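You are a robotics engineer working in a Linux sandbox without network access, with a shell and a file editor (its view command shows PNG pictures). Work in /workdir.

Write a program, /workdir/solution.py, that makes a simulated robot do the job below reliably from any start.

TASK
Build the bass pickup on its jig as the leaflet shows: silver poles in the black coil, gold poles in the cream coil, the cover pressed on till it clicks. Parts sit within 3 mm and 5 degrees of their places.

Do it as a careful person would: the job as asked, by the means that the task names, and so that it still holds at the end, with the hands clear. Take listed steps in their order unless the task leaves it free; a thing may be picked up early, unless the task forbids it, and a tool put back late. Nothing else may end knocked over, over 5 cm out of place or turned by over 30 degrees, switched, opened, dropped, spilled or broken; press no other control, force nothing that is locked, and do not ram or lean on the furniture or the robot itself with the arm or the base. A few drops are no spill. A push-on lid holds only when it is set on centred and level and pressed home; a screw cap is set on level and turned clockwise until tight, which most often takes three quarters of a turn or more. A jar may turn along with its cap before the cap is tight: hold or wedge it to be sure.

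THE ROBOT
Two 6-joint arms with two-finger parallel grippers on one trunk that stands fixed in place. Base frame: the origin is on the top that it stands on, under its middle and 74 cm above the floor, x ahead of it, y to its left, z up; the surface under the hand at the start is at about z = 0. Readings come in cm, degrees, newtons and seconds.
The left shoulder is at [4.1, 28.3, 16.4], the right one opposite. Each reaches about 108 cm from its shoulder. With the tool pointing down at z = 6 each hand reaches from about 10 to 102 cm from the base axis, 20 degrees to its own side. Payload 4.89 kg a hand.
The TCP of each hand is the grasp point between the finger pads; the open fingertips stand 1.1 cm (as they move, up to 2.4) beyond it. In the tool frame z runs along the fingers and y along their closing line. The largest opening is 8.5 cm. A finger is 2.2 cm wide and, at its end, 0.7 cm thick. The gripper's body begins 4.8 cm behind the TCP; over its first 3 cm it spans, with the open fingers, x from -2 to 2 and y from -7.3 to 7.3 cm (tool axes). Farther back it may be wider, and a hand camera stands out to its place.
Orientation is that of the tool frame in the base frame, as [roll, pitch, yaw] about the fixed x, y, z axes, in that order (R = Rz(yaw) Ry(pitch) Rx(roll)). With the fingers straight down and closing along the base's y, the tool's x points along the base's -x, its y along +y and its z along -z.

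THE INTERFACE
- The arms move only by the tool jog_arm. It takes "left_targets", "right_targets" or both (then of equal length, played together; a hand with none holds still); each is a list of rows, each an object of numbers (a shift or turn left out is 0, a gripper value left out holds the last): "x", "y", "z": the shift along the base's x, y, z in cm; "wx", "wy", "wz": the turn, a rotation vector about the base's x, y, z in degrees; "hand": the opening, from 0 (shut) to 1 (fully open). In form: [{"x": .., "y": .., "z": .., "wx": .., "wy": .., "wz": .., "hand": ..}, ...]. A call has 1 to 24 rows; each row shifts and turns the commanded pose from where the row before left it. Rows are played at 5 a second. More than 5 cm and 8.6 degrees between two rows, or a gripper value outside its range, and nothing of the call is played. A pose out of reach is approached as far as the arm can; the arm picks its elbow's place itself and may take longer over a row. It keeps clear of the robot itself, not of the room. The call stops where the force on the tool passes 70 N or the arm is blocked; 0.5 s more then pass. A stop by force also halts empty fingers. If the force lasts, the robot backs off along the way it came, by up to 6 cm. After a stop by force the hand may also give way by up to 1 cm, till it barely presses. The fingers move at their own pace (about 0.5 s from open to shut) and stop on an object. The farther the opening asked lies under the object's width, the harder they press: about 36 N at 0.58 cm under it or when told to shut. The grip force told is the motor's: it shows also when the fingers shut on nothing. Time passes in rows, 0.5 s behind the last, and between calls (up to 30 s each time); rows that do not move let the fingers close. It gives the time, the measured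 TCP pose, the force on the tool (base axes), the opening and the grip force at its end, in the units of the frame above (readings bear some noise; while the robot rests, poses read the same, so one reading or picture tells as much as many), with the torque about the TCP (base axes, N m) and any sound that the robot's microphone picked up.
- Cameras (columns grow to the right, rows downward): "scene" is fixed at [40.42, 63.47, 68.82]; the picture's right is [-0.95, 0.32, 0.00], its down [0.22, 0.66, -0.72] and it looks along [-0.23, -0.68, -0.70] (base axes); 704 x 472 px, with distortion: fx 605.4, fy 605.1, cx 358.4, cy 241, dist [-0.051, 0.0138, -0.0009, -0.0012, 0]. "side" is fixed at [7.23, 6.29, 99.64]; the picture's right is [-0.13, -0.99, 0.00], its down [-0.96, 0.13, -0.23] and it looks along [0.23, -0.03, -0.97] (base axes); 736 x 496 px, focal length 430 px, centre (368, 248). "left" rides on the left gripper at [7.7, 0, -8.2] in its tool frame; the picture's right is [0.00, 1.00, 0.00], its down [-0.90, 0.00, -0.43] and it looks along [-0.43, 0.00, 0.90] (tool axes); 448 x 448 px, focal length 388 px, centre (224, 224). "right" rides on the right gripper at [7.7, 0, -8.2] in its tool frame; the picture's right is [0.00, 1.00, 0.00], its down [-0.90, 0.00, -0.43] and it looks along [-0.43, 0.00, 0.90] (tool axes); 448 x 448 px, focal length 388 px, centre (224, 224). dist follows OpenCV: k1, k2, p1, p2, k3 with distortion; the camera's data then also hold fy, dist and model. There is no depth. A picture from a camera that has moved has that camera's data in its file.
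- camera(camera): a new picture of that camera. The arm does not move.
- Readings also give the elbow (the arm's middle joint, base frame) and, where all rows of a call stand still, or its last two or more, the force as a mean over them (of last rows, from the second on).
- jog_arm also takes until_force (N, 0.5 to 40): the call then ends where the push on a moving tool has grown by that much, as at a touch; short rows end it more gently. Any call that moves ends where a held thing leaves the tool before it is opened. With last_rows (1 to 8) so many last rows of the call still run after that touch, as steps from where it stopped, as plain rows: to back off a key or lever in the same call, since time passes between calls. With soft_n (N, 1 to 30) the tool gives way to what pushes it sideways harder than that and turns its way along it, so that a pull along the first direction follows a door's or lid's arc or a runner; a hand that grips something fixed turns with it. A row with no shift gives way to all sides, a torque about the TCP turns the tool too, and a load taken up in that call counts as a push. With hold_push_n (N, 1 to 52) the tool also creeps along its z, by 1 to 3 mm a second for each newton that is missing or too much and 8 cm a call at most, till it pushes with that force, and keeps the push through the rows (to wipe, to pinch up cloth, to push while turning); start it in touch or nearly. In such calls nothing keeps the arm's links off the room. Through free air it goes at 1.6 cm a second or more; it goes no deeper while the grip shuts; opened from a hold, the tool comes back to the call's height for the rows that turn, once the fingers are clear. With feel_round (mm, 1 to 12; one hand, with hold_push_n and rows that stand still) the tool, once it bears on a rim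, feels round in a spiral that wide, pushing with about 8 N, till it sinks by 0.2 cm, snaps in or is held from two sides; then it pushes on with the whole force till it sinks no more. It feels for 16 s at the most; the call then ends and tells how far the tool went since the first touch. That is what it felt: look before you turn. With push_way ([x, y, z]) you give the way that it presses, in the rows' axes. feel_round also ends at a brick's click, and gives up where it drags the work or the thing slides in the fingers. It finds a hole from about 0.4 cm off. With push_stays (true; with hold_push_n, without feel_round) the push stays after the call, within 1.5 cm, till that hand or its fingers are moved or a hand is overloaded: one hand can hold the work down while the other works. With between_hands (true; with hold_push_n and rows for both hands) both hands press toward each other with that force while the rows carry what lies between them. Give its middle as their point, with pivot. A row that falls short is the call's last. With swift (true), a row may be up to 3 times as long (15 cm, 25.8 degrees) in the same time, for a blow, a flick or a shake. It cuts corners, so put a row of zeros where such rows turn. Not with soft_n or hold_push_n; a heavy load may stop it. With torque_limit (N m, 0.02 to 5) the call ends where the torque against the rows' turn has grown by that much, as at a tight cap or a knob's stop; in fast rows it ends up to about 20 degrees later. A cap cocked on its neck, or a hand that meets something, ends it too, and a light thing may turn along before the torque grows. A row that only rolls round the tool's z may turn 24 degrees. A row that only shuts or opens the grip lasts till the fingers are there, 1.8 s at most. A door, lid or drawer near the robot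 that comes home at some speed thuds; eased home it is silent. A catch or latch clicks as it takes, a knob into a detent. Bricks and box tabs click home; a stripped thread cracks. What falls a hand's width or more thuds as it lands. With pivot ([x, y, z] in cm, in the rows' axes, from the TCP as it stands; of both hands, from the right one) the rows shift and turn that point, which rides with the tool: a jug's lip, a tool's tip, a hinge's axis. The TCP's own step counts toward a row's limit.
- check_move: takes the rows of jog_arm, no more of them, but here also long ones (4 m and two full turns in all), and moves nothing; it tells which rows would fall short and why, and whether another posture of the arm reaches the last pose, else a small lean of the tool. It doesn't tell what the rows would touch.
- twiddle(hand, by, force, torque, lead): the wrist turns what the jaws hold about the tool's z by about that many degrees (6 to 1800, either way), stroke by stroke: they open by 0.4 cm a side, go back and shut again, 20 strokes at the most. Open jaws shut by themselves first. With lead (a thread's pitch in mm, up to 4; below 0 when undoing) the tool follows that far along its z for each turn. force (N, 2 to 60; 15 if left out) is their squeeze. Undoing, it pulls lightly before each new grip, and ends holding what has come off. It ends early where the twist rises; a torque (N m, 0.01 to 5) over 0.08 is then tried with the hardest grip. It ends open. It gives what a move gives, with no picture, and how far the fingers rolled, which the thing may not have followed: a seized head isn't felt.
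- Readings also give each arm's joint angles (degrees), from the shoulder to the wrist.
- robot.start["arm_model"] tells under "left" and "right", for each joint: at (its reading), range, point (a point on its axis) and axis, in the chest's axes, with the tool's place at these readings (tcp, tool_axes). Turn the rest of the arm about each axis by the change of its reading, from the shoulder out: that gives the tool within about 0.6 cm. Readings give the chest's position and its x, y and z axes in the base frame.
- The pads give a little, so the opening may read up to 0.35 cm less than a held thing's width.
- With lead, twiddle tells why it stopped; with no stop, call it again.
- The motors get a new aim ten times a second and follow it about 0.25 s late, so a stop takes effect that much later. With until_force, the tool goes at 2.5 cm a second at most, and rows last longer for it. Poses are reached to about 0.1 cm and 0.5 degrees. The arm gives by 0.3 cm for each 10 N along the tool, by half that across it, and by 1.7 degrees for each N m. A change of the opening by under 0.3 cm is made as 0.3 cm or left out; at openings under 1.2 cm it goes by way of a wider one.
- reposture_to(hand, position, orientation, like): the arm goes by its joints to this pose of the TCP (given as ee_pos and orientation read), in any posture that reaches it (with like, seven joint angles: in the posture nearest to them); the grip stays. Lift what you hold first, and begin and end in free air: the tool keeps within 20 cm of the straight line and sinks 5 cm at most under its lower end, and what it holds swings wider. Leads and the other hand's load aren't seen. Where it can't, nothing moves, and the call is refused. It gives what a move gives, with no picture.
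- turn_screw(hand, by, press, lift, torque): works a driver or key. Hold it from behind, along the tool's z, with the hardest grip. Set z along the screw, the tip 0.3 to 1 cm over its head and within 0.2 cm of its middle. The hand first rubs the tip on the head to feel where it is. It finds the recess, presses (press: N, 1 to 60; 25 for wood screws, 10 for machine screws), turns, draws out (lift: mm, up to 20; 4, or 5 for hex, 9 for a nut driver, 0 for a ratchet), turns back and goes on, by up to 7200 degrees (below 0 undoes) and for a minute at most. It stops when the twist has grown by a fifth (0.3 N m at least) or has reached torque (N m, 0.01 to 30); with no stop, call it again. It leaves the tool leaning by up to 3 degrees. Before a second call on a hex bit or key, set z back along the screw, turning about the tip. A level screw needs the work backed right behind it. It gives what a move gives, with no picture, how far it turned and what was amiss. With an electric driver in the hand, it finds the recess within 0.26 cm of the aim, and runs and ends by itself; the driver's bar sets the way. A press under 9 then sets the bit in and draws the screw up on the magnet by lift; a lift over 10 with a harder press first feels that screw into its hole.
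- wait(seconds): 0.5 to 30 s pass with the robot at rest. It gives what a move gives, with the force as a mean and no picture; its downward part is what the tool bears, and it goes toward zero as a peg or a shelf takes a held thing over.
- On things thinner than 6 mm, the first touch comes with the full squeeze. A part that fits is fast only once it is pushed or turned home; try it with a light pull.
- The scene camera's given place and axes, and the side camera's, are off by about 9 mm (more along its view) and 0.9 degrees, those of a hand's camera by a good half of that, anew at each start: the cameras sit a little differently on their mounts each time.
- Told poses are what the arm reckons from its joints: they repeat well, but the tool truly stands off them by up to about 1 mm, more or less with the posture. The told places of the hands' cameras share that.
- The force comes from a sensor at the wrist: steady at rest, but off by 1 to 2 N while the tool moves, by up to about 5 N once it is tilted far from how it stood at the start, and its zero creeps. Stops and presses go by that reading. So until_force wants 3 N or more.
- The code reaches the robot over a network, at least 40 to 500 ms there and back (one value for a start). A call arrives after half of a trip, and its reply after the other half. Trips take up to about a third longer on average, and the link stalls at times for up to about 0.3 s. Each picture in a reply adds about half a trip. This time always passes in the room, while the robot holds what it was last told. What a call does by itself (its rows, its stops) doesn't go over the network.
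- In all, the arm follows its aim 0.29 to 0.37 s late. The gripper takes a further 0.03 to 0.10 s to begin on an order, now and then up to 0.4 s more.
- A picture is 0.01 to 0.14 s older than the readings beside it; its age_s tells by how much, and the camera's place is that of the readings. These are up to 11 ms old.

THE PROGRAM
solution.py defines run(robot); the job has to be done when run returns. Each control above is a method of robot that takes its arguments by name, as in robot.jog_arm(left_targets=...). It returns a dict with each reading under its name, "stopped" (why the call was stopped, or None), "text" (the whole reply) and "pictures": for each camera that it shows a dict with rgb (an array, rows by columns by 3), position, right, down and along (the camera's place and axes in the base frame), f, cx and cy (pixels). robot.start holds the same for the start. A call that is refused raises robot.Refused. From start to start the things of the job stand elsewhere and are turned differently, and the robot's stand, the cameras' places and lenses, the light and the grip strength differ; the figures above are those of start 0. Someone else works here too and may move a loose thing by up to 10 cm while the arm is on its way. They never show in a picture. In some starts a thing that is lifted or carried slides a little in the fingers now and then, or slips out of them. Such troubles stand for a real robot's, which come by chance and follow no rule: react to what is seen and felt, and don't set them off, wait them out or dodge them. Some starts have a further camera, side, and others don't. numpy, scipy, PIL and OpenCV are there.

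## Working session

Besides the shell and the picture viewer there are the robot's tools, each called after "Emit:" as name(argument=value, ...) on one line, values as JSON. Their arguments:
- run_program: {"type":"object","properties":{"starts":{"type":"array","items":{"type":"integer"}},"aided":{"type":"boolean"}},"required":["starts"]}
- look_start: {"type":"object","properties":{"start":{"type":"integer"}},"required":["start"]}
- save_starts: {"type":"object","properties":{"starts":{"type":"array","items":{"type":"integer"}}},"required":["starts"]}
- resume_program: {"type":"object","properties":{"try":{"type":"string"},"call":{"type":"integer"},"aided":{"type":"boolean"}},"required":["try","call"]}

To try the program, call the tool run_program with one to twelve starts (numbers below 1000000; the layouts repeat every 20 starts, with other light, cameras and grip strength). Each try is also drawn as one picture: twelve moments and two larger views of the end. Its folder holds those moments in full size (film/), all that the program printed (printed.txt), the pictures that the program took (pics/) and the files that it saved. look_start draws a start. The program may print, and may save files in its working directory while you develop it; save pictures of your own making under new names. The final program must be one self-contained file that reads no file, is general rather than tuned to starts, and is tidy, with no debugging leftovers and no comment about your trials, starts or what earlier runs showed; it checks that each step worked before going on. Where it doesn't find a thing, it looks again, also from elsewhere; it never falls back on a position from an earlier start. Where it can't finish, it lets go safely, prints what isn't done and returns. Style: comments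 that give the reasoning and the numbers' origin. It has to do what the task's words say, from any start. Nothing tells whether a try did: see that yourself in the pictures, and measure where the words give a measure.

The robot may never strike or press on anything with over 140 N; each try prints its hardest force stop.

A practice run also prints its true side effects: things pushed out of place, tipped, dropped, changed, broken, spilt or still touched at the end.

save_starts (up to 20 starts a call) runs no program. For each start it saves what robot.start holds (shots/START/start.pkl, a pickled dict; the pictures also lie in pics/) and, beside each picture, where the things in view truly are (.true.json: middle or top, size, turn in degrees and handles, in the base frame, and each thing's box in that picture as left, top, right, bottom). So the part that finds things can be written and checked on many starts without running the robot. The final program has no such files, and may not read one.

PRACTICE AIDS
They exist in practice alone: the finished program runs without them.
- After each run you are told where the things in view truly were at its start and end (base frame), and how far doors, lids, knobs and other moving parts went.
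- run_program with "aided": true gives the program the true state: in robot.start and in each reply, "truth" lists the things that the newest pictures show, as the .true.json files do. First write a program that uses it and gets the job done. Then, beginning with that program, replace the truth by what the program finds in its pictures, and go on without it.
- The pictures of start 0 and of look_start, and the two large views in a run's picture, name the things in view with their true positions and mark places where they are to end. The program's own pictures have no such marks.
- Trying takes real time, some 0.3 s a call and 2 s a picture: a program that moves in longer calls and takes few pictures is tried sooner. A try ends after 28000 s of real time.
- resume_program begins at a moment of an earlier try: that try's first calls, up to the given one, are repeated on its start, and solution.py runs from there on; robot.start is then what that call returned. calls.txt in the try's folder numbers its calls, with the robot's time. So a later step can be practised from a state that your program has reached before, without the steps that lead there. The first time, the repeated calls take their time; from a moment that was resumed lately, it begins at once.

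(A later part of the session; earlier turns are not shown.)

```bash
cd /workdir; ls; ls -la src dev dev/src_v1; cat dev/build.sh
```

```text
__pycache__
dev
pics
runs
shots
solution.py
src
start0
view
dev:
total 164
drwxr-xr-x  3 agent agent  4096 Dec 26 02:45 .
drwxr-xr-x 10 agent agent  4096 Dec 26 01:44 ..
-rwxr-xr-x  1 agent agent   119 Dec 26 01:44 build.sh
-rw-r--r--  1 agent agent  2692 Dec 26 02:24 debug.py
-rw-r--r--  1 agent agent   899 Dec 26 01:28 exp1.py
-rw-r--r--  1 agent agent  1377 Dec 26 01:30 exp2.py
-rw-r--r--  1 agent agent  2413 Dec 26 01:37 exp3.py
-rw-r--r--  1 agent agent  1342 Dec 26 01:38 exp4.py
-rw-r--r--  1 agent agent  1485 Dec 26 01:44 exp5.py
-rw-r--r--  1 agent agent  2894 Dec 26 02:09 exp6.py
-rw-r--r--  1 agent agent  5813 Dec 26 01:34 geo.py
-rw-r--r--  1 agent agent  1729 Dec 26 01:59 harness.py
-rw-r--r--  1 agent agent   690 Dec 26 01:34 jigpar.pkl
-rw-r--r--  1 agent agent  2014 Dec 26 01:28 lib0.py
-rw-r--r--  1 agent agent   784 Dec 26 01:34 m1.py
-rw-r--r--  1 agent agent  4401 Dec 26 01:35 m2.py
-rw-r--r--  1 agent agent   871 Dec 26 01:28 mont.py
-rw-r--r--  1 agent agent  1042 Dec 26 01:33 ortho.py
-rw-r--r--  1 agent agent  1971 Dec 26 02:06 show.py
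-rw-r--r--  1 agent agent 55259 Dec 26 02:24 sol.py
drwxr-xr-x  2 agent agent  4096 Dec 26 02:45 src_v1
-rw-r--r--  1 agent agent   828 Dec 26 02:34 stat.py
-rw-r--r--  1 agent agent   490 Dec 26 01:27 summ.py
-rw-r--r--  1 agent agent  1685 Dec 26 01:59 t1.py
-rw-r--r--  1 agent agent  1411 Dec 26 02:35 t2.py
-rw-r--r--  1 agent agent   555 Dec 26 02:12 t3.py

dev/src_v1:
total 76
drwxr-xr-x 2 agent agent  4096 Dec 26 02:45 .
drwxr-xr-x 3 agent agent  4096 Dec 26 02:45 ..
-rw-r--r-- 1 agent agent  1646 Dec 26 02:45 a_head.py
-rw-r--r-- 1 agent agent  8793 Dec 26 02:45 b_shapes.py
-rw-r--r-- 1 agent agent  8114 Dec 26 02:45 c_vision.py
-rw-r--r-- 1 agent agent  8946 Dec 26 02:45 d_search.py
-rw-r--r-- 1 agent agent  7497 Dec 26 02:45 e_hand.py
-rw-r--r-- 1 agent agent  7440 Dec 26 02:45 f_bench.py
-rw-r--r-- 1 agent agent 12823 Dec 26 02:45 g_job.py

src:
total 84
drwxr-xr-x  2 agent agent  4096 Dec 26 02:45 .
drwxr-xr-x 10 agent agent  4096 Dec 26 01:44 ..
-rw-r--r--  1 agent agent  1735 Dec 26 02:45 a_head.py
-rw-r--r--  1 agent agent  9501 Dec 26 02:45 b_shapes.py
-rw-r--r--  1 agent agent  7871 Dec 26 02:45 c_vision.py
-rw-r--r--  1 agent agent 10886 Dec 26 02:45 d_search.py
-rw-r--r--  1 agent agent 10342 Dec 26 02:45 e_hand.py
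-rw-r--r--  1 agent agent  8667 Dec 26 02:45 f_bench.py
-rw-r--r--  1 agent agent 12823 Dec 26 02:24 g_job.py
#!/bin/bash
cd /workdir; cat src/*.py "$@" > solution.py; cat src/*.py > dev/sol.py; python3 -m py_compile solution.py
```

```bash
cd /workdir; cat src/a_head.py src/b_shapes.py
```

```text
"""Builds the bass pickup on its jig: plate, magnet, two coils, eight poles, cover.

Everything is found with the two hand cameras. Each part has a small edge model that is fitted to
the pictures: on the bench before it is gripped, in the fingers just over its seat, and once more
after it is let go. Lengths are in cm, angles in degrees, poses are 4 x 4 matrices.
"""
import collections
import functools
import itertools

import cv2
import numpy as np
from scipy import fft, ndimage, stats
from scipy.spatial.transform import Rotation

UP = np.array([0.0, 0.0, 1.0])
SIGNS = (1, -1)


# ---------------------------------------------------------------- poses

def pose(x=0.0, y=0.0, z=0.0, yaw=0.0, pitch=0.0, roll=0.0):
    T = np.eye(4)
    T[:3, :3] = Rotation.from_euler("ZYX", [yaw, pitch, roll], degrees=True).as_matrix()
    T[:3, 3] = x, y, z
    return T


def nudge(step):
    """The pose made of a shift and a rotation vector (radians)."""
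    T = np.eye(4)
    T[:3, :3] = Rotation.from_rotvec(step[3:]).as_matrix()
    T[:3, 3] = step[:3]
    return T


def step_of(T):
    return np.r_[T[:3, 3], Rotation.from_matrix(T[:3, :3]).as_rotvec()]


def inv(T):
    return np.linalg.inv(T)


def carry(T, points):
    return np.asarray(points) @ T[:3, :3].T + T[:3, 3]


def shifted(T, shift):
    return pose(*shift) @ T


def raised(T, dz):
    return pose(z=dz) @ T


def yaw_of(T):
    return np.degrees(np.arctan2(T[1, 0], T[0, 0]))


def tilt_of(T):
    return np.degrees(np.arccos(np.clip(T[2, 2], -1, 1)))


def wrap(angle, period=360.0):
    return (angle + period / 2) % period - period / 2


def apart(A, B):
    """Distance of two poses in the plane of the bench."""
    return np.linalg.norm(A[:2, 3] - B[:2, 3])


# ---------------------------------------------------------------- the things' shapes
# An edge is sampled as rows of 12 numbers: a point, the edge's direction there, and the normals
# of the two faces that meet in it. It can be seen where one of these faces looks at the camera.

def line(a, b, face1, face2, spacing=0.25):
    a, b = np.array(a, float), np.array(b, float)
    length = np.linalg.norm(b - a)
    n = max(1, round(length / spacing))
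    points = a + (np.arange(n)[:, None] + 0.5) / n * (b - a)
    return np.c_[points, np.tile(np.r_[(b - a) / length, face1, face2], (n, 1))]


def arc(centre, radius, n, start=0, end=360, face=UP, wall=True):
    """A level arc at the rim of a top or bottom face; without a wall, the rim of a hole or a mark."""
    angle = np.radians(start + (end - start) * (np.arange(n) + 0.5) / n)
    out = np.c_[np.cos(angle), np.sin(angle), np.zeros(n)]
    faces = np.tile(face, (n, 1))
    return np.c_[centre + radius * out, np.cross(UP, out), faces, out if wall else faces]


def outline(half_x, half_y, z, corner, at=(0, 0), face=UP, spacing=0.25):
    """A level rectangle with round corners, at the rim of a top or bottom face."""
    x, y = at
    edges = []
    for s in SIGNS:
        a, b = half_x - corner, half_y - corner
        edges.append(line([x - a, y + s * half_y, z], [x + a, y + s * half_y, z], face, [0, s, 0], spacing))
        edges.append(line([x + s * half_x, y - b, z], [x + s * half_x, y + b, z], face, [s, 0, 0], spacing))
    if corner > 0.5:
        for k, (sx, sy) in enumerate([(1, 1), (-1, 1), (-1, -1), (1, -1)]):
            edges.append(arc([x + sx * a, y + sy * b, z], corner, 6, 90 * k, 90 * k + 90, face))
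    return np.vstack(edges)


def box(half_x, half_y, z0, z1, at=(0, 0)):
    return np.array([[at[0] - half_x, at[1] - half_y, z0], [at[0] + half_x, at[1] + half_y, z1]])


def grid(xs, ys, z):
    return np.array([[x, y, z] for x in xs for y in ys], float)


def skin(boxes, spacing):
    """Points all over the boxes' faces."""
    points = []
    for solid in boxes:
        axes = [np.linspace(low, high, int((high - low) / spacing) + 2) for low, high in solid.T]
        cloud = np.array(list(itertools.product(*axes)))
        points.append(cloud[((cloud == solid[0]) | (cloud == solid[1])).any(1)])
    return np.vstack(points)


class Shape:
    """A thing's solid boxes, edges, round posts (x, y, z0, z1, radius) and colour spots.

    Its origin is the middle of its underside and x is its long way.
    """

    def __init__(self, boxes, edges=(), posts=(), spots=None):
        self.boxes, self.edges = boxes, np.vstack([np.zeros((0, 12)), *edges])
        self.posts, self.spots = posts, spots
        self.size = np.ptp(np.vstack(boxes), axis=0)

    def skin(self):
        return skin(self.boxes, 0.5)

    def edges_from(self, eye):
        """The edges that face the eye, with the posts' outlines, which depend on where the eye is."""
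        edges = [self.edges]
        for x, y, z0, z1, radius in self.posts:
            toward = np.array([eye[0] - x, eye[1] - y, 0.0])
            distance = np.linalg.norm(toward) + 1e-9
            toward /= distance
            k = min(radius / distance, 1.0)
            for s in SIGNS:
                p = [x, y, 0] + radius * (k * toward + s * np.sqrt(1 - k * k) * np.cross(UP, toward))
                edges.append(line(p + z0 * UP, p + z1 * UP, toward, toward, 0.15))
        edges = np.vstack(edges)
        sight = eye - edges[:, :3]
        sight /= np.linalg.norm(sight, axis=1, keepdims=True)
        return edges[np.maximum((sight * edges[:, 6:9]).sum(1), (sight * edges[:, 9:]).sum(1)) > 0.15]


# Edges were measured by fitting these models to close views from all round, heights of seats by touch.
HOLES_X = (-2.85, -0.95, 0.95, 2.85)  # pole holes along a coil
ROW_Y = 1.2                           # the coils' axes beside the plate's
JIG_TOP, JIG_PIN_TOP = 2.4, 3.35
PLATE_TOP, RAIL_TOP, PLATE_PIN_TOP = 0.15, 0.75, 1.45
REST_TOP = 1.0                        # of the block that the magnet comes on
CORNERS = list(itertools.product(SIGNS, SIGNS))

JIG = Shape(
    [box(7.5, 3.8, 0, 0.9), box(6.4, 2.0, 0, 2.3)] + [box(0.2, 0.2, 0, JIG_PIN_TOP, (5.7 * s, 0)) for s in SIGNS],
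    # The upper block's rim is rounded, and shows 1 mm under its top.
    [outline(7.5, 3.8, 0.88, 0.3), outline(7.5, 3.8, 0.03, 0.3, face=-UP), outline(6.39, 1.99, 2.3, 0.2)]
    + [arc([6.6 * s, 2.9 * t, 0.98], 0.34, 12, wall=False) for s, t in CORNERS],
    posts=[(5.7 * s, 0, JIG_TOP, JIG_PIN_TOP - 0.3, 0.21) for s in SIGNS],
    spots=grid((-4, -2, 0, 2, 4), (-1, 1), JIG_TOP))

PLATE = Shape(
    [box(5.05, 2.75, 0, PLATE_TOP), box(6.3, 0.75, 0, PLATE_TOP)]
    + [box(3.6, 0.17, 0, RAIL_TOP, (0, 2.08 * s)) for s in SIGNS]
    + [box(0.16, 0.16, 0, PLATE_PIN_TOP, (4.0 * s, ROW_Y * t)) for s, t in CORNERS],
    [line([-4.75, 2.75 * s, PLATE_TOP], [4.75, 2.75 * s, PLATE_TOP], UP, UP) for s in SIGNS]
    + [line([5.05 * s, 0.95 * t, PLATE_TOP], [5.05 * s, 2.45 * t, PLATE_TOP], UP, UP, 0.2) for s, t in CORNERS]
    + [line([5.2 * s, 0.78 * t, PLATE_TOP], [6.05 * s, 0.64 * t, PLATE_TOP], UP, UP, 0.2) for s, t in CORNERS]
    + [line([6.3 * s, -0.35, PLATE_TOP], [6.3 * s, 0.35, PLATE_TOP], UP, UP, 0.15) for s in SIGNS]
    + [arc([5.7 * s, 0, PLATE_TOP], 0.23, 12, wall=False) for s in SIGNS]
    + [outline(3.6, 0.17, RAIL_TOP - 0.01, 0.05, (0, 2.08 * s), spacing=0.35) for s in SIGNS],
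    posts=[(4.0 * s, ROW_Y * t, 0.3, PLATE_PIN_TOP - 0.2, 0.17) for s, t in CORNERS],
    spots=grid((-4.6, -2.7, -1, 0, 1, 2.7, 4.6), (-0.3, 0.3), PLATE_TOP))

MAGNET = Shape(
    [box(3.2, 0.6, 0, 0.6)],
    [outline(3.18, 0.58, 0.58, 0.1, spacing=0.15), outline(3.18, 0.58, 0.02, 0.1, face=-UP)],
    spots=grid(np.linspace(-2.7, 2.7, 9), (-0.25, 0.25), 0.6))

COIL = Shape(
    [box(3.9, 1.13, 0, 1.3), box(4.35, 0.8, 0, 1.3), box(4.58, 0.3, 0, 1.3)],
    [outline(4.6, 1.15, 1.3, 0.92), outline(4.6, 1.15, 0, 0.92, face=-UP, spacing=0.5)]
    + [arc([x, 0, 1.3], 0.48, 16, wall=False) for x in HOLES_X]
    + [arc([4.0 * s, 0, 1.3], 0.19, 8, wall=False) for s in SIGNS],
    spots=grid((-3.6, -1.9, 0, 1.9, 3.6), (-0.65, 0.65), 1.3))

POLE = Shape(
    [box(0.42, 0.42, 0, 2.2)],
    [arc([0, 0, 2.17], 0.45, 24), arc([0, 0, 0.04], 0.46, 20, face=-UP)],
    posts=[(0, 0, 0.15, 2.05, 0.47)],
    spots=grid((-0.18, 0, 0.18), (-0.18, 0, 0.18), 2.2))

# From close by, a pole's flat top stands out from its chamfer, while its sides merge with the fingers.
POLE_ENDS = Shape(POLE.boxes, [arc([0, 0, 2.2], 0.395, 24), arc([0, 0, 0], 0.43, 20, face=-UP)])

COVER = Shape(
    [box(4.92, 2.69, 0, 2.15)],
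    [outline(4.9, 2.67, 2.13, 0.36), outline(4.92, 2.69, 0, 0.36, face=-UP, spacing=0.5)]
    + [arc([x, ROW_Y * s, 2.15], 0.525, 12, wall=False) for x in HOLES_X for s in SIGNS],
    spots=grid((-4, -1.9, 0, 1.9, 4), (-2.1, 0, 2.1), 2.15))

# Things that only have to be kept clear of: the poles' rack and the wooden rests.
RACK = Shape(
    [box(6.7, 3.6, 0, 1.3)],
    [outline(6.7, 3.6, 1.28, 0.2)]
    + [arc([x, 2.1 * s, 1.3], 0.51, 12, wall=False) for x in (-5.1, -1.7, 1.7, 5.1) for s in SIGNS])

PLATE_REST = Shape(
    [box(0.3, 1.8, 0, 1.4, (3.0 * s, 0)) for s in SIGNS] + [box(3.0, 0.8, 0, 0.3)],
    [outline(0.3, 1.8, 1.35, 0.05, (3.0 * s, 0), spacing=0.2) for s in SIGNS])

MAGNET_REST = Shape([box(2.5, 1.3, 0, REST_TOP)])

# The camera mast at the robot's origin: its foot, the bracket over that, and the column.
MAST = Shape([box(4.8, 3.0, 0, 9), box(3.0, 4.8, 0, 9), box(4.1, 4.1, 0, 9),
              box(9.3, 2.7, 8.4, 10.7, (-2, 0)), box(9.0, 2.5, 10, 60, (-7, 0))])


def tip_reach(gap):
    """How far the fingertips stand beyond the TCP: they swing on 5.7 cm links.

    Fitted to touches on the bench; gives the stated 1.1 cm when open and 2.4 cm when shut.
    """
    return np.sqrt(5.71 ** 2 - (gap / 2 - 0.55) ** 2) - 3.25


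def finger_boxes(gap):
    """Pads, finger backs and links in the tool frame, as the hand camera shows them."""
    g, tip = gap / 2, tip_reach(gap)
    sections = [(1.15, 0.0, 0.8, 0.0, 4.0), (1.15, 0.0, 1.5, 1.0, 4.0), (2.0, -0.3, 3.3, 3.3, 9.0)]
    return [box(half_x, (outer - inner) / 2, tip - back, tip - front, (0, s * (g + (outer + inner) / 2)))
            for half_x, inner, outer, front, back in sections for s in SIGNS]


def corners_of(solid):
    return np.array(list(itertools.product(*solid.T)))


def hidden(points, eye, solids):
    """Which points a box hides from the eye. `solids` lists (pose, boxes)."""
    result = np.zeros(len(points), bool)
    for T, boxes in solids:
        back = inv(T)
        start = carry(back, points)
        ray = carry(back, eye) - start + 1e-9
        for low, high in boxes:
            # Shrunk a little, so that a box doesn't hide its own edges.
            t0, t1 = (low + 0.06 - start) / ray, (high - 0.06 - start) / ray
            enter, leave = np.minimum(t0, t1).max(1), np.maximum(t0, t1).min(1)
            result |= (enter < leave) & (leave > 0) & (enter < 1)
    return result


def distance_to(points, solids):
    """The least distance from any of the points to any box; below 0 inside one."""
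    least = np.inf
    for T, boxes in solids:
        local = carry(inv(T), points)
        for low, high in boxes:
            out = np.maximum(low - local, local - high)
            least = min(least, (np.linalg.norm(np.maximum(out, 0), axis=1) + np.minimum(out.max(1), 0)).min())
    return least
```

```bash
cd /workdir; cat src/c_vision.py
```

```text
# ---------------------------------------------------------------- pictures and model fitting

class Lens:
    """What is learnt about one hand camera: how it truly sits on its mount, and its colour cast."""

    def __init__(self):
        self.mount = np.eye(4)
        self.balance = np.ones(3)


class View:
    """One hand camera picture, with the tool's pose and the fingers' opening at that moment."""

    def __init__(self, picture, lens, tool, gap):
        axes = np.c_[picture["right"], picture["down"], picture["along"]]
        self.told = np.eye(4)
        self.told[:3, :3] = Rotation.from_matrix(axes).as_matrix()
        self.told[:3, 3] = picture["position"]
        self.lens, self.tool, self.gap = lens, tool, gap
        self.focal = picture["f"]
        self.centre = np.array([picture["cx"], picture["cy"]]) - 0.5  # pixel middles are whole numbers
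        self.image = cv2.GaussianBlur(np.asarray(picture["rgb"], np.float32), (0, 0), 0.7)
        self.size = np.array(self.image.shape[1::-1])
        # Most of a picture is plain, so its median step over 1 px is the grain; an edge must top it.
        grain = np.median(np.linalg.norm(np.diff(self.image, axis=1), axis=2))
        self.faint = max(2.5, 2.0 * grain)

    @property
    def camera(self):
        return self.told @ self.lens.mount

    @property
    def fingers(self):
        return self.tool, finger_boxes(self.gap)

    def project(self, points):
        local = carry(inv(self.camera), points)
        return local[..., :2] / np.maximum(local[..., 2:], 1.0) * self.focal + self.centre

    def inside(self, pixels, margin=3):
        return ((pixels > margin) & (pixels < self.size - 1 - margin)).all(-1)

    def sample(self, pixels, image=None):
        pixels = pixels.astype(np.float32)
        return cv2.remap(self.image if image is None else image, pixels[..., 0], pixels[..., 1],
                         cv2.INTER_CUBIC, borderMode=cv2.BORDER_REPLICATE)

    def shows(self, points, solids=()):
        return self.inside(self.project(points)) & ~hidden(points, self.camera[:3, 3], [self.fingers, *solids])

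    def clear_of_fingers(self):
        mask = np.ones(self.image.shape[:2], np.float32)
        for solid in finger_boxes(self.gap):
            pixels = self.project(carry(self.tool, corners_of(solid)))
            cv2.fillConvexPoly(mask, cv2.convexHull(pixels.round().astype(np.int32)), 0)
        return cv2.erode(mask, np.ones((9, 9)))


def find_edges(view, shape, T, solids, reach):
    """Looks for the picture's edge within `reach` pixels across each visible edge of the model.

    Returns the model points, their normals in the picture, how far off the edge lies along the
    normal, and whether there was one.
    """
    edges = shape.edges_from(carry(inv(T), view.camera[:3, 3]))
    edges = edges[view.shows(carry(T, edges[:, :3]), [(T, shape.boxes), *solids])]
    if not len(edges):
        return edges[:, :3], np.zeros((0, 2)), np.zeros(0), np.zeros(0, bool)
    pixels = view.project(carry(T, edges[:, :3]))
    along = view.project(carry(T, edges[:, :3] + 0.01 * edges[:, 3:6])) - pixels
    along /= np.linalg.norm(along, axis=1, keepdims=True) + 1e-12
    normal = along[:, ::-1] * [-1, 1]

    offsets = np.arange(-reach - 1, reach + 1.25, 0.5)
    across = pixels[:, None] + offsets[:, None] * normal[:, None]
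    profile = sum(view.sample(across + k * along[:, None]) for k in (-1, 0, 1)) / 3
    strength = np.linalg.norm(profile[:, 2:] - profile[:, :-2], axis=2)
    before, middle, after = strength[:, :-2], strength[:, 1:-1], strength[:, 2:]
    offsets = offsets[2:-2]
    # Capped, so that a strong foreign edge doesn't outvote a clear one in the right place.
    worth = np.where((middle >= before) & (middle > after) & (middle > view.faint),
                     np.minimum(middle / (4 * view.faint), 1), 0)
    rows = np.arange(len(edges))

    expected, spread = np.zeros(len(edges)), 0.6 * reach
    if reach > 3:
        # Far from home, all points first vote for one common shift in the picture.
        votes = ndimage.gaussian_filter1d(worth, 1.5 + reach / 8, axis=1)
        steps = np.arange(-reach, reach + 0.5, 1.0)
        shifts = grid(steps, steps, 0)[:, :2]
        shifts = shifts[np.linalg.norm(shifts, axis=1) <= reach]
        columns = np.round((shifts @ normal.T + reach) * 2).astype(int)
        expected, spread = normal @ shifts[votes[rows, columns].sum(1).argmax()], 1.5 + reach / 4
    worth = worth * np.exp(-0.5 * ((offsets - expected[:, None]) / spread) ** 2)
    best = worth.argmax(1)
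    a, b, c = before[rows, best], middle[rows, best], after[rows, best]
    off = offsets[best] + 0.25 * (a - c) / np.minimum(a - 2 * b + c, -1e-6)
    return edges[:, :3], normal, off, worth[rows, best] > 0.02


# Leeway of a fit about its first guess (cm along, then radians about the thing's x, y, z).
FLAT = np.array([2.0, 2.0, 0.002, 1e-4, 1e-4, 0.2])    # lying flat at a known height
LEVEL = np.array([2.0, 2.0, 1.0, 1e-4, 1e-4, 0.2])     # level, at any height
FREE = np.array([2.0, 2.0, 2.0, 0.5, 0.5, 0.3])
MOUNT_LEEWAY = np.array([1.0, 1.0, 1.0, 0.02, 0.02, 0.02])  # twice the stated 5 mm and 0.5 degrees


def fit(shape, guess, views, leeway, solids=(), reach=10, lens=None):
    """Moves the model until its edges lie on the pictures'; with `lens`, finds its mount as well.

    Returns the pose and the share of the visible edges that are then found within a pixel.
    """
    T = guess
    stiffness = 1 / np.r_[leeway, MOUNT_LEEWAY if lens else []] ** 2
    for span in [r for r in (24, 16, 10, 6, 4) if r <= reach] + [3, 2, 2]:
        slopes, misses = [], []
        for view in views:
            points, normal, off, found = find_edges(view, shape, T, solids, span)
            points, normal = points[found], normal[found]
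            relative = inv(view.camera) @ T
            local = carry(relative, points)
            # How far the edge moves along its normal (px) for each cm that the point moves.
            slope = np.c_[normal, -(normal * local[:, :2]).sum(1) / local[:, 2]] * view.focal / local[:, 2:]
            own = slope @ relative[:3, :3]
            slopes.append(np.c_[own, np.cross(points, own), -slope, -np.cross(local, slope)])
            misses.append(off[found])
        slopes, misses = np.vstack(slopes)[:, :len(stiffness)], np.concatenate(misses)
        if len(misses) < 8:
            return guess, 0.0
        strayed = np.r_[step_of(inv(guess) @ T), step_of(lens.mount) if lens else []]
        step = np.zeros(len(stiffness))
        for scale in (2 * span, span, span / 2, span / 4, span / 4, span / 4):
            # Cauchy weights shed wrong edges. Neighbours share their error, hence the low 0.3.
            weight = 0.3 / (1 + ((misses - slopes @ step) / scale) ** 2)
            step = np.linalg.solve(slopes.T @ (slopes * weight[:, None]) + np.diag(stiffness),
                                   slopes.T @ (weight * misses) - stiffness * strayed)
        T = T @ nudge(step[:6])
        if lens:
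            lens.mount = lens.mount @ nudge(step[6:])
    return T, agreement(shape, T, views, solids)


def agreement(shape, T, views, solids=()):
    hits = []
    for view in views:
        _, _, off, found = find_edges(view, shape, T, solids, 2)
        hits.append(found & (abs(off) < 1.0))
    hits = np.concatenate(hits)
    # A few stray points at a picture's border prove nothing.
    return hits.sum() / max(len(hits), 0.3 * len(shape.edges))


def colour_at(points, views, solids=()):
    """The median colour of those of the points that the views show, with the cast taken out."""
    colours = [view.sample(view.project(points)[None])[0][view.shows(points, solids)] * view.lens.balance
               for view in views]
    colours = np.vstack(colours)
    return np.median(colours, axis=0) if len(colours) else np.full(3, np.nan)
```

```bash
cd /workdir; cat src/d_search.py
```

```text
# ---------------------------------------------------------------- searching the bench

CELL = 0.1  # cm per pixel of a map; about what a survey picture resolves


def around(T, reach):
    """The area (x from, x to, y from, y to) within this reach of a pose."""
    return T[0, 3] - reach, T[0, 3] + reach, T[1, 3] - reach, T[1, 3] + reach


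def bench_map(views, height, area):
    """The views, redrawn as seen from straight above on the plane at this height.

    Returns each cell's place, edge (a complex number: clearness, and twice the direction) and
    colour. Where views overlap, the steepest and nearest counts most.
    """
    x0, x1, y0, y1 = area
    xs, ys = np.meshgrid(np.arange(x0, x1, CELL), np.arange(y0, y1, CELL), indexing="ij")
    cells = np.dstack([xs, ys, np.full(xs.shape, height)])
    edges, colours, total = np.zeros(xs.shape, complex), np.zeros(cells.shape), np.full(xs.shape, 1e-9)
    for view in views:
        pixels = view.project(cells)
        sight = view.camera[:3, 3] - cells
        distance = np.linalg.norm(sight, axis=2)
        weight = view.inside(pixels) * (view.sample(pixels, view.clear_of_fingers()) > 0.9)
        weight = weight * (sight[..., 2] / distance) ** 6 * (30 / distance) ** 2
        image = view.sample(pixels)
        slope = cv2.Sobel(image, cv2.CV_32F, 0, 1) / 8 + 1j * cv2.Sobel(image, cv2.CV_32F, 1, 0) / 8
        doubled = (slope ** 2).sum(2)
        edges += weight * doubled / (abs(doubled) + (1.5 * view.faint) ** 2)
        colours += weight[..., None] * image * view.lens.balance
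        total += weight
    return cells, edges / total, np.maximum(colours / total[..., None], 0.01)


def proposals(shape, views, area, lie):
    """Poses in the area for the shape lying like this, best first: its upper edges are matched at every turn."""
    rim = shape.edges_from(carry(inv(lie), 100 * UP))
    rim = np.c_[carry(lie, rim[:, :3]), rim[:, 3:6] @ lie[:3, :3].T]
    level = np.median(rim[:, 2])
    rim = rim[abs(rim[:, 2] - level) < 0.35]
    cells, edges, _ = bench_map(views, level, area)
    length = np.linalg.norm(rim[:, :2], axis=1).max()
    size = [fft.next_fast_len(n + int((length + 1) / CELL)) for n in edges.shape]
    blur = 0.6 + length / 8  # covers the 2 degrees by which the nearest turn can be off
    spectrum = fft.fft2(ndimage.gaussian_filter(edges, blur).astype(np.complex64), size)
    best, best_yaw = np.full(edges.shape, -np.inf), np.zeros(edges.shape)
    for yaw in [0] if length < 0.5 else range(0, 180, 4):
        along = carry(pose(yaw=yaw), rim[:, 3:6])
        at = np.round(carry(pose(yaw=yaw), rim[:, :3])[:, :2] / CELL).astype(int)
        kernel = np.zeros(size, np.complex64)
        np.add.at(kernel, tuple(at.T), -(along[:, 0] + 1j * along[:, 1]) ** 2 * blur / len(rim))
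        score = fft.ifft2(spectrum * fft.fft2(kernel).conj()).real[:edges.shape[0], :edges.shape[1]]
        best_yaw[score > best] = yaw
        best = np.maximum(best, score)
    # True places score 0.35 and more, plain bench under 0.1.
    peaks = np.argwhere((best == ndimage.maximum_filter(best, int(1.0 / CELL))) & (best > 0.15))
    return [pose(*cells[at][:2], 0, best_yaw[at]) @ lie for at in sorted(map(tuple, peaks), key=lambda at: -best[at])]


def largest_patch(mask, least_area):
    labels, count = ndimage.label(ndimage.binary_opening(mask, iterations=2))
    areas = np.bincount(labels.ravel(), minlength=2)[1:] * CELL ** 2
    return labels == areas.argmax() + 1 if areas.max() > least_area else None


def brassiness(colour):
    """Above 0.3 for brass and gold; wood, cream and the bench stay under 0.2."""
    red, green, blue = np.moveaxis(np.log(colour), -1, 0)
    return green - blue - 1.5 * abs(red - green)


def saturation(colour):
    return 1 - colour.min(-1) / colour.max(-1)


class Thing:
    def __init__(self, name, shape, T):
        self.name, self.shape, self.pose = name, shape, T
        self.seen_close, self.tries = False, 0
        self.views = []  # of a thing that lies askew, the pictures that together give its pose

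    @property
    def solid(self):
        return self.pose, self.shape.boxes

    @property
    def outside(self):
        return carry(self.pose, self.shape.skin)

    def covers(self, T, margin):
        """Whether the pose lies on this thing, as seen from above."""
        point = carry(inv(self.pose), T[:3, 3])[:2]
        return any(((low[:2] - margin < point) & (point < high[:2] + margin)).all()
                   for low, high in self.shape.boxes if low[2] < 1)


def find_jig(views):
    """The jig's rough pose. One picture at a time, the likeliest first: they don't yet agree with each other."""
    for view in reversed(views):
        fits = [fit(JIG, T, [view], LEVEL) for T in proposals(JIG, [view], (5, 45, -25, 30), pose())[:3]]
        T, quality = max(fits, key=lambda result: result[1], default=(None, 0))
        if quality > 0.55:
            return pose(*T[:2, 3], 0, yaw_of(T))
    return None


def find_leaflet(views, area):
    """The leaflet's board, by the foot of its white paper. Its drawings look like the parts."""
    cells, _, colours = bench_map(views, 0.0, area)
    # Most bright cells are the bench's pale wood, and paper is bluer than that by 0.3.
    bright, warmth = colours.min(2) > 0.6, np.log(colours[..., 0] / colours[..., 2])
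    paper = largest_patch(bright & (warmth < np.median(warmth[bright]) - 0.18) & (cells[..., 0] > 35), 30)
    if paper is None:
        return None
    columns = np.flatnonzero(paper.any(0))[::3]
    foot = cells[paper.argmax(0)[columns], columns]
    slope, offset = stats.siegelslopes(foot[:, 0], foot[:, 1])
    middle, half = (foot[0, 1] + foot[-1, 1]) / 2, (foot[-1, 1] - foot[0, 1]) / 2 + 5
    # The board is 27 cm high and leans back by 0.7 cm for each cm up: a flight of steps.
    steps = [box(12 - 0.35 * z, half, z, z + 3, (11.5 + 0.35 * z, 0)) for z in range(0, 27, 3)]
    return Thing("leaflet", Shape(steps), pose(offset + slope * middle, middle, 0, -np.degrees(np.arctan(slope))))


def find_plate(views, area, known):
    """The plate often leans on another part, so it is found by its colour and fitted from several tilts."""
    cells, _, colours = bench_map(views, 1.0, area)
    brass = brassiness(colours) > 0.3
    for thing in known:
        if thing.name == "leaflet":
            brass &= carry(inv(thing.pose), cells)[..., 0] < -0.5
    patch = largest_patch(brass, 15)  # of its 58 square cm
    if patch is None:
        return None
    points = cells[ndimage.binary_fill_holes(patch)][:, :2]
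    middle = points.mean(0)
    long_way = np.linalg.svd(points - middle, full_matrices=False)[2][0]
    yaw = np.degrees(np.arctan2(long_way[1], long_way[0]))
    views = [view for view in views if view.shows(np.array([[*middle, 1.0]])).all()]
    lies = [(0, 0, 0), (1, 0, 0), (2, 0, 0), (1, 12, 0), (1, -12, 0), (1, 0, 15), (1, 0, -15)]
    fits = [fit(PLATE, pose(*middle, z, yaw, pitch, roll), views, FREE) for z, pitch, roll in lies if views]
    T, quality = max(fits, key=lambda result: result[1], default=(None, 0))
    return Thing("plate", PLATE, T) if quality > 0.6 else None


def name_by_colour(shape, T, views, solids=()):
    """What an upright thing of this shape is, or None where its colour shows it to be something else.

    Colours count in units of the jig's green.
    """
    if shape in (RACK, PLATE_REST):
        return "rack" if shape is RACK else "plate rest"
    if shape is POLE:
        # Seen from straight above, a top glares white; so the yellowest view decides.
        tops = np.array([colour_at(carry(T, shape.spots), [view], solids) for view in views])
        tops = tops[tops[:, 0] > 0.5]
        if not len(tops):
            return None
        return "gold pole" if np.log(tops[:, 0] / tops[:, 2]).max() > 0.5 else "silver pole"
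    colour = colour_at(carry(T, shape.spots), views, solids)
    red, green, blue = colour
    if shape is COVER:
        return "cover" if red > 1.7 * max(green, blue) else None
    if shape is COIL:
        return "black coil" if colour.max() < 0.7 else "cream coil" if colour.min() > 0.7 else None
    if shape is MAGNET:
        return "magnet" if saturation(colour) < 0.25 and 0.25 < green < 1.1 else None
    return "plate"


# For each shape: the height it comes at, how many to look for, and the agreement that true ones reach.
SOUGHT = [(COVER, 0, 1, 0.7), (RACK, 0, 1, 0.75), (COIL, 0, 2, 0.68), (MAGNET, REST_TOP, 1, 0.7),
          (PLATE_REST, 0, 1, 0.75), (POLE, 0, 10, 0.6)]


def find_things(views, area, known):
    """The things that stand upright in the area, apart from those that are known already."""
    found = []
    if not any(thing.shape is PLATE for thing in known):
        found += filter(None, [find_plate(views, area, known)])
    for shape, height, most, enough in SOUGHT:
        count, tries = sum(thing.shape is shape for thing in known), 0
        for guess in proposals(shape, views, area, pose(z=height)) if count < most else []:
            # The plate may lie over one of the larger things, and the magnet lies over its rest.
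            others = [thing for thing in known + found if shape is POLE or thing.shape not in (PLATE, MAGNET_REST)]
            if any(thing.covers(guess, 0.55) for thing in others):
                continue
            solids = [thing.solid for thing in known + found if apart(thing.pose, guess) < 12]
            T, quality = fit(shape, guess, views, FLAT if shape is POLE else LEVEL, solids, reach=4)
            # The arm knows the bench's height better than the pictures do.
            base = height if T[2, 3] > height / 2 else 0
            name = quality > enough and abs(T[2, 3] - base) < 0.4 and name_by_colour(shape, T, views, solids)
            if name and tilt_of(T) < 2:
                found.append(Thing(name, shape, raised(T, base - T[2, 3])))
                count += 1
            tries += 1
            if count == most or tries > most + 12:
                break
    return found


def find_fallen(name, shape, views, area, known):
    """A part that lies anyhow, on the bench or on other things; or None."""
    solids = [thing.solid for thing in known]
    _, width, height = shape.size
    lies = [pose(), pose(0, height / 2, width / 2, roll=90)]
    if shape is COVER:
        lies.append(pose(0, -height / 2, width / 2, roll=-90))
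    best, best_quality = None, 0.6
    # Things on the bench offer ledges from 0.9 up to 4.7 cm high.
    for lie, ledge in itertools.product(lies, (0, 1.1, 2.4, 3.4, 4.6)):
        for guess in proposals(shape, views, area, raised(lie, ledge))[:6]:
            T, quality = fit(shape, guess, views, FREE, solids, reach=6)
            if quality > best_quality:
                best, best_quality = T, quality
    if best is None:
        return None
    thing = Thing(name, shape, best)
    thing.views = views
    return thing
```

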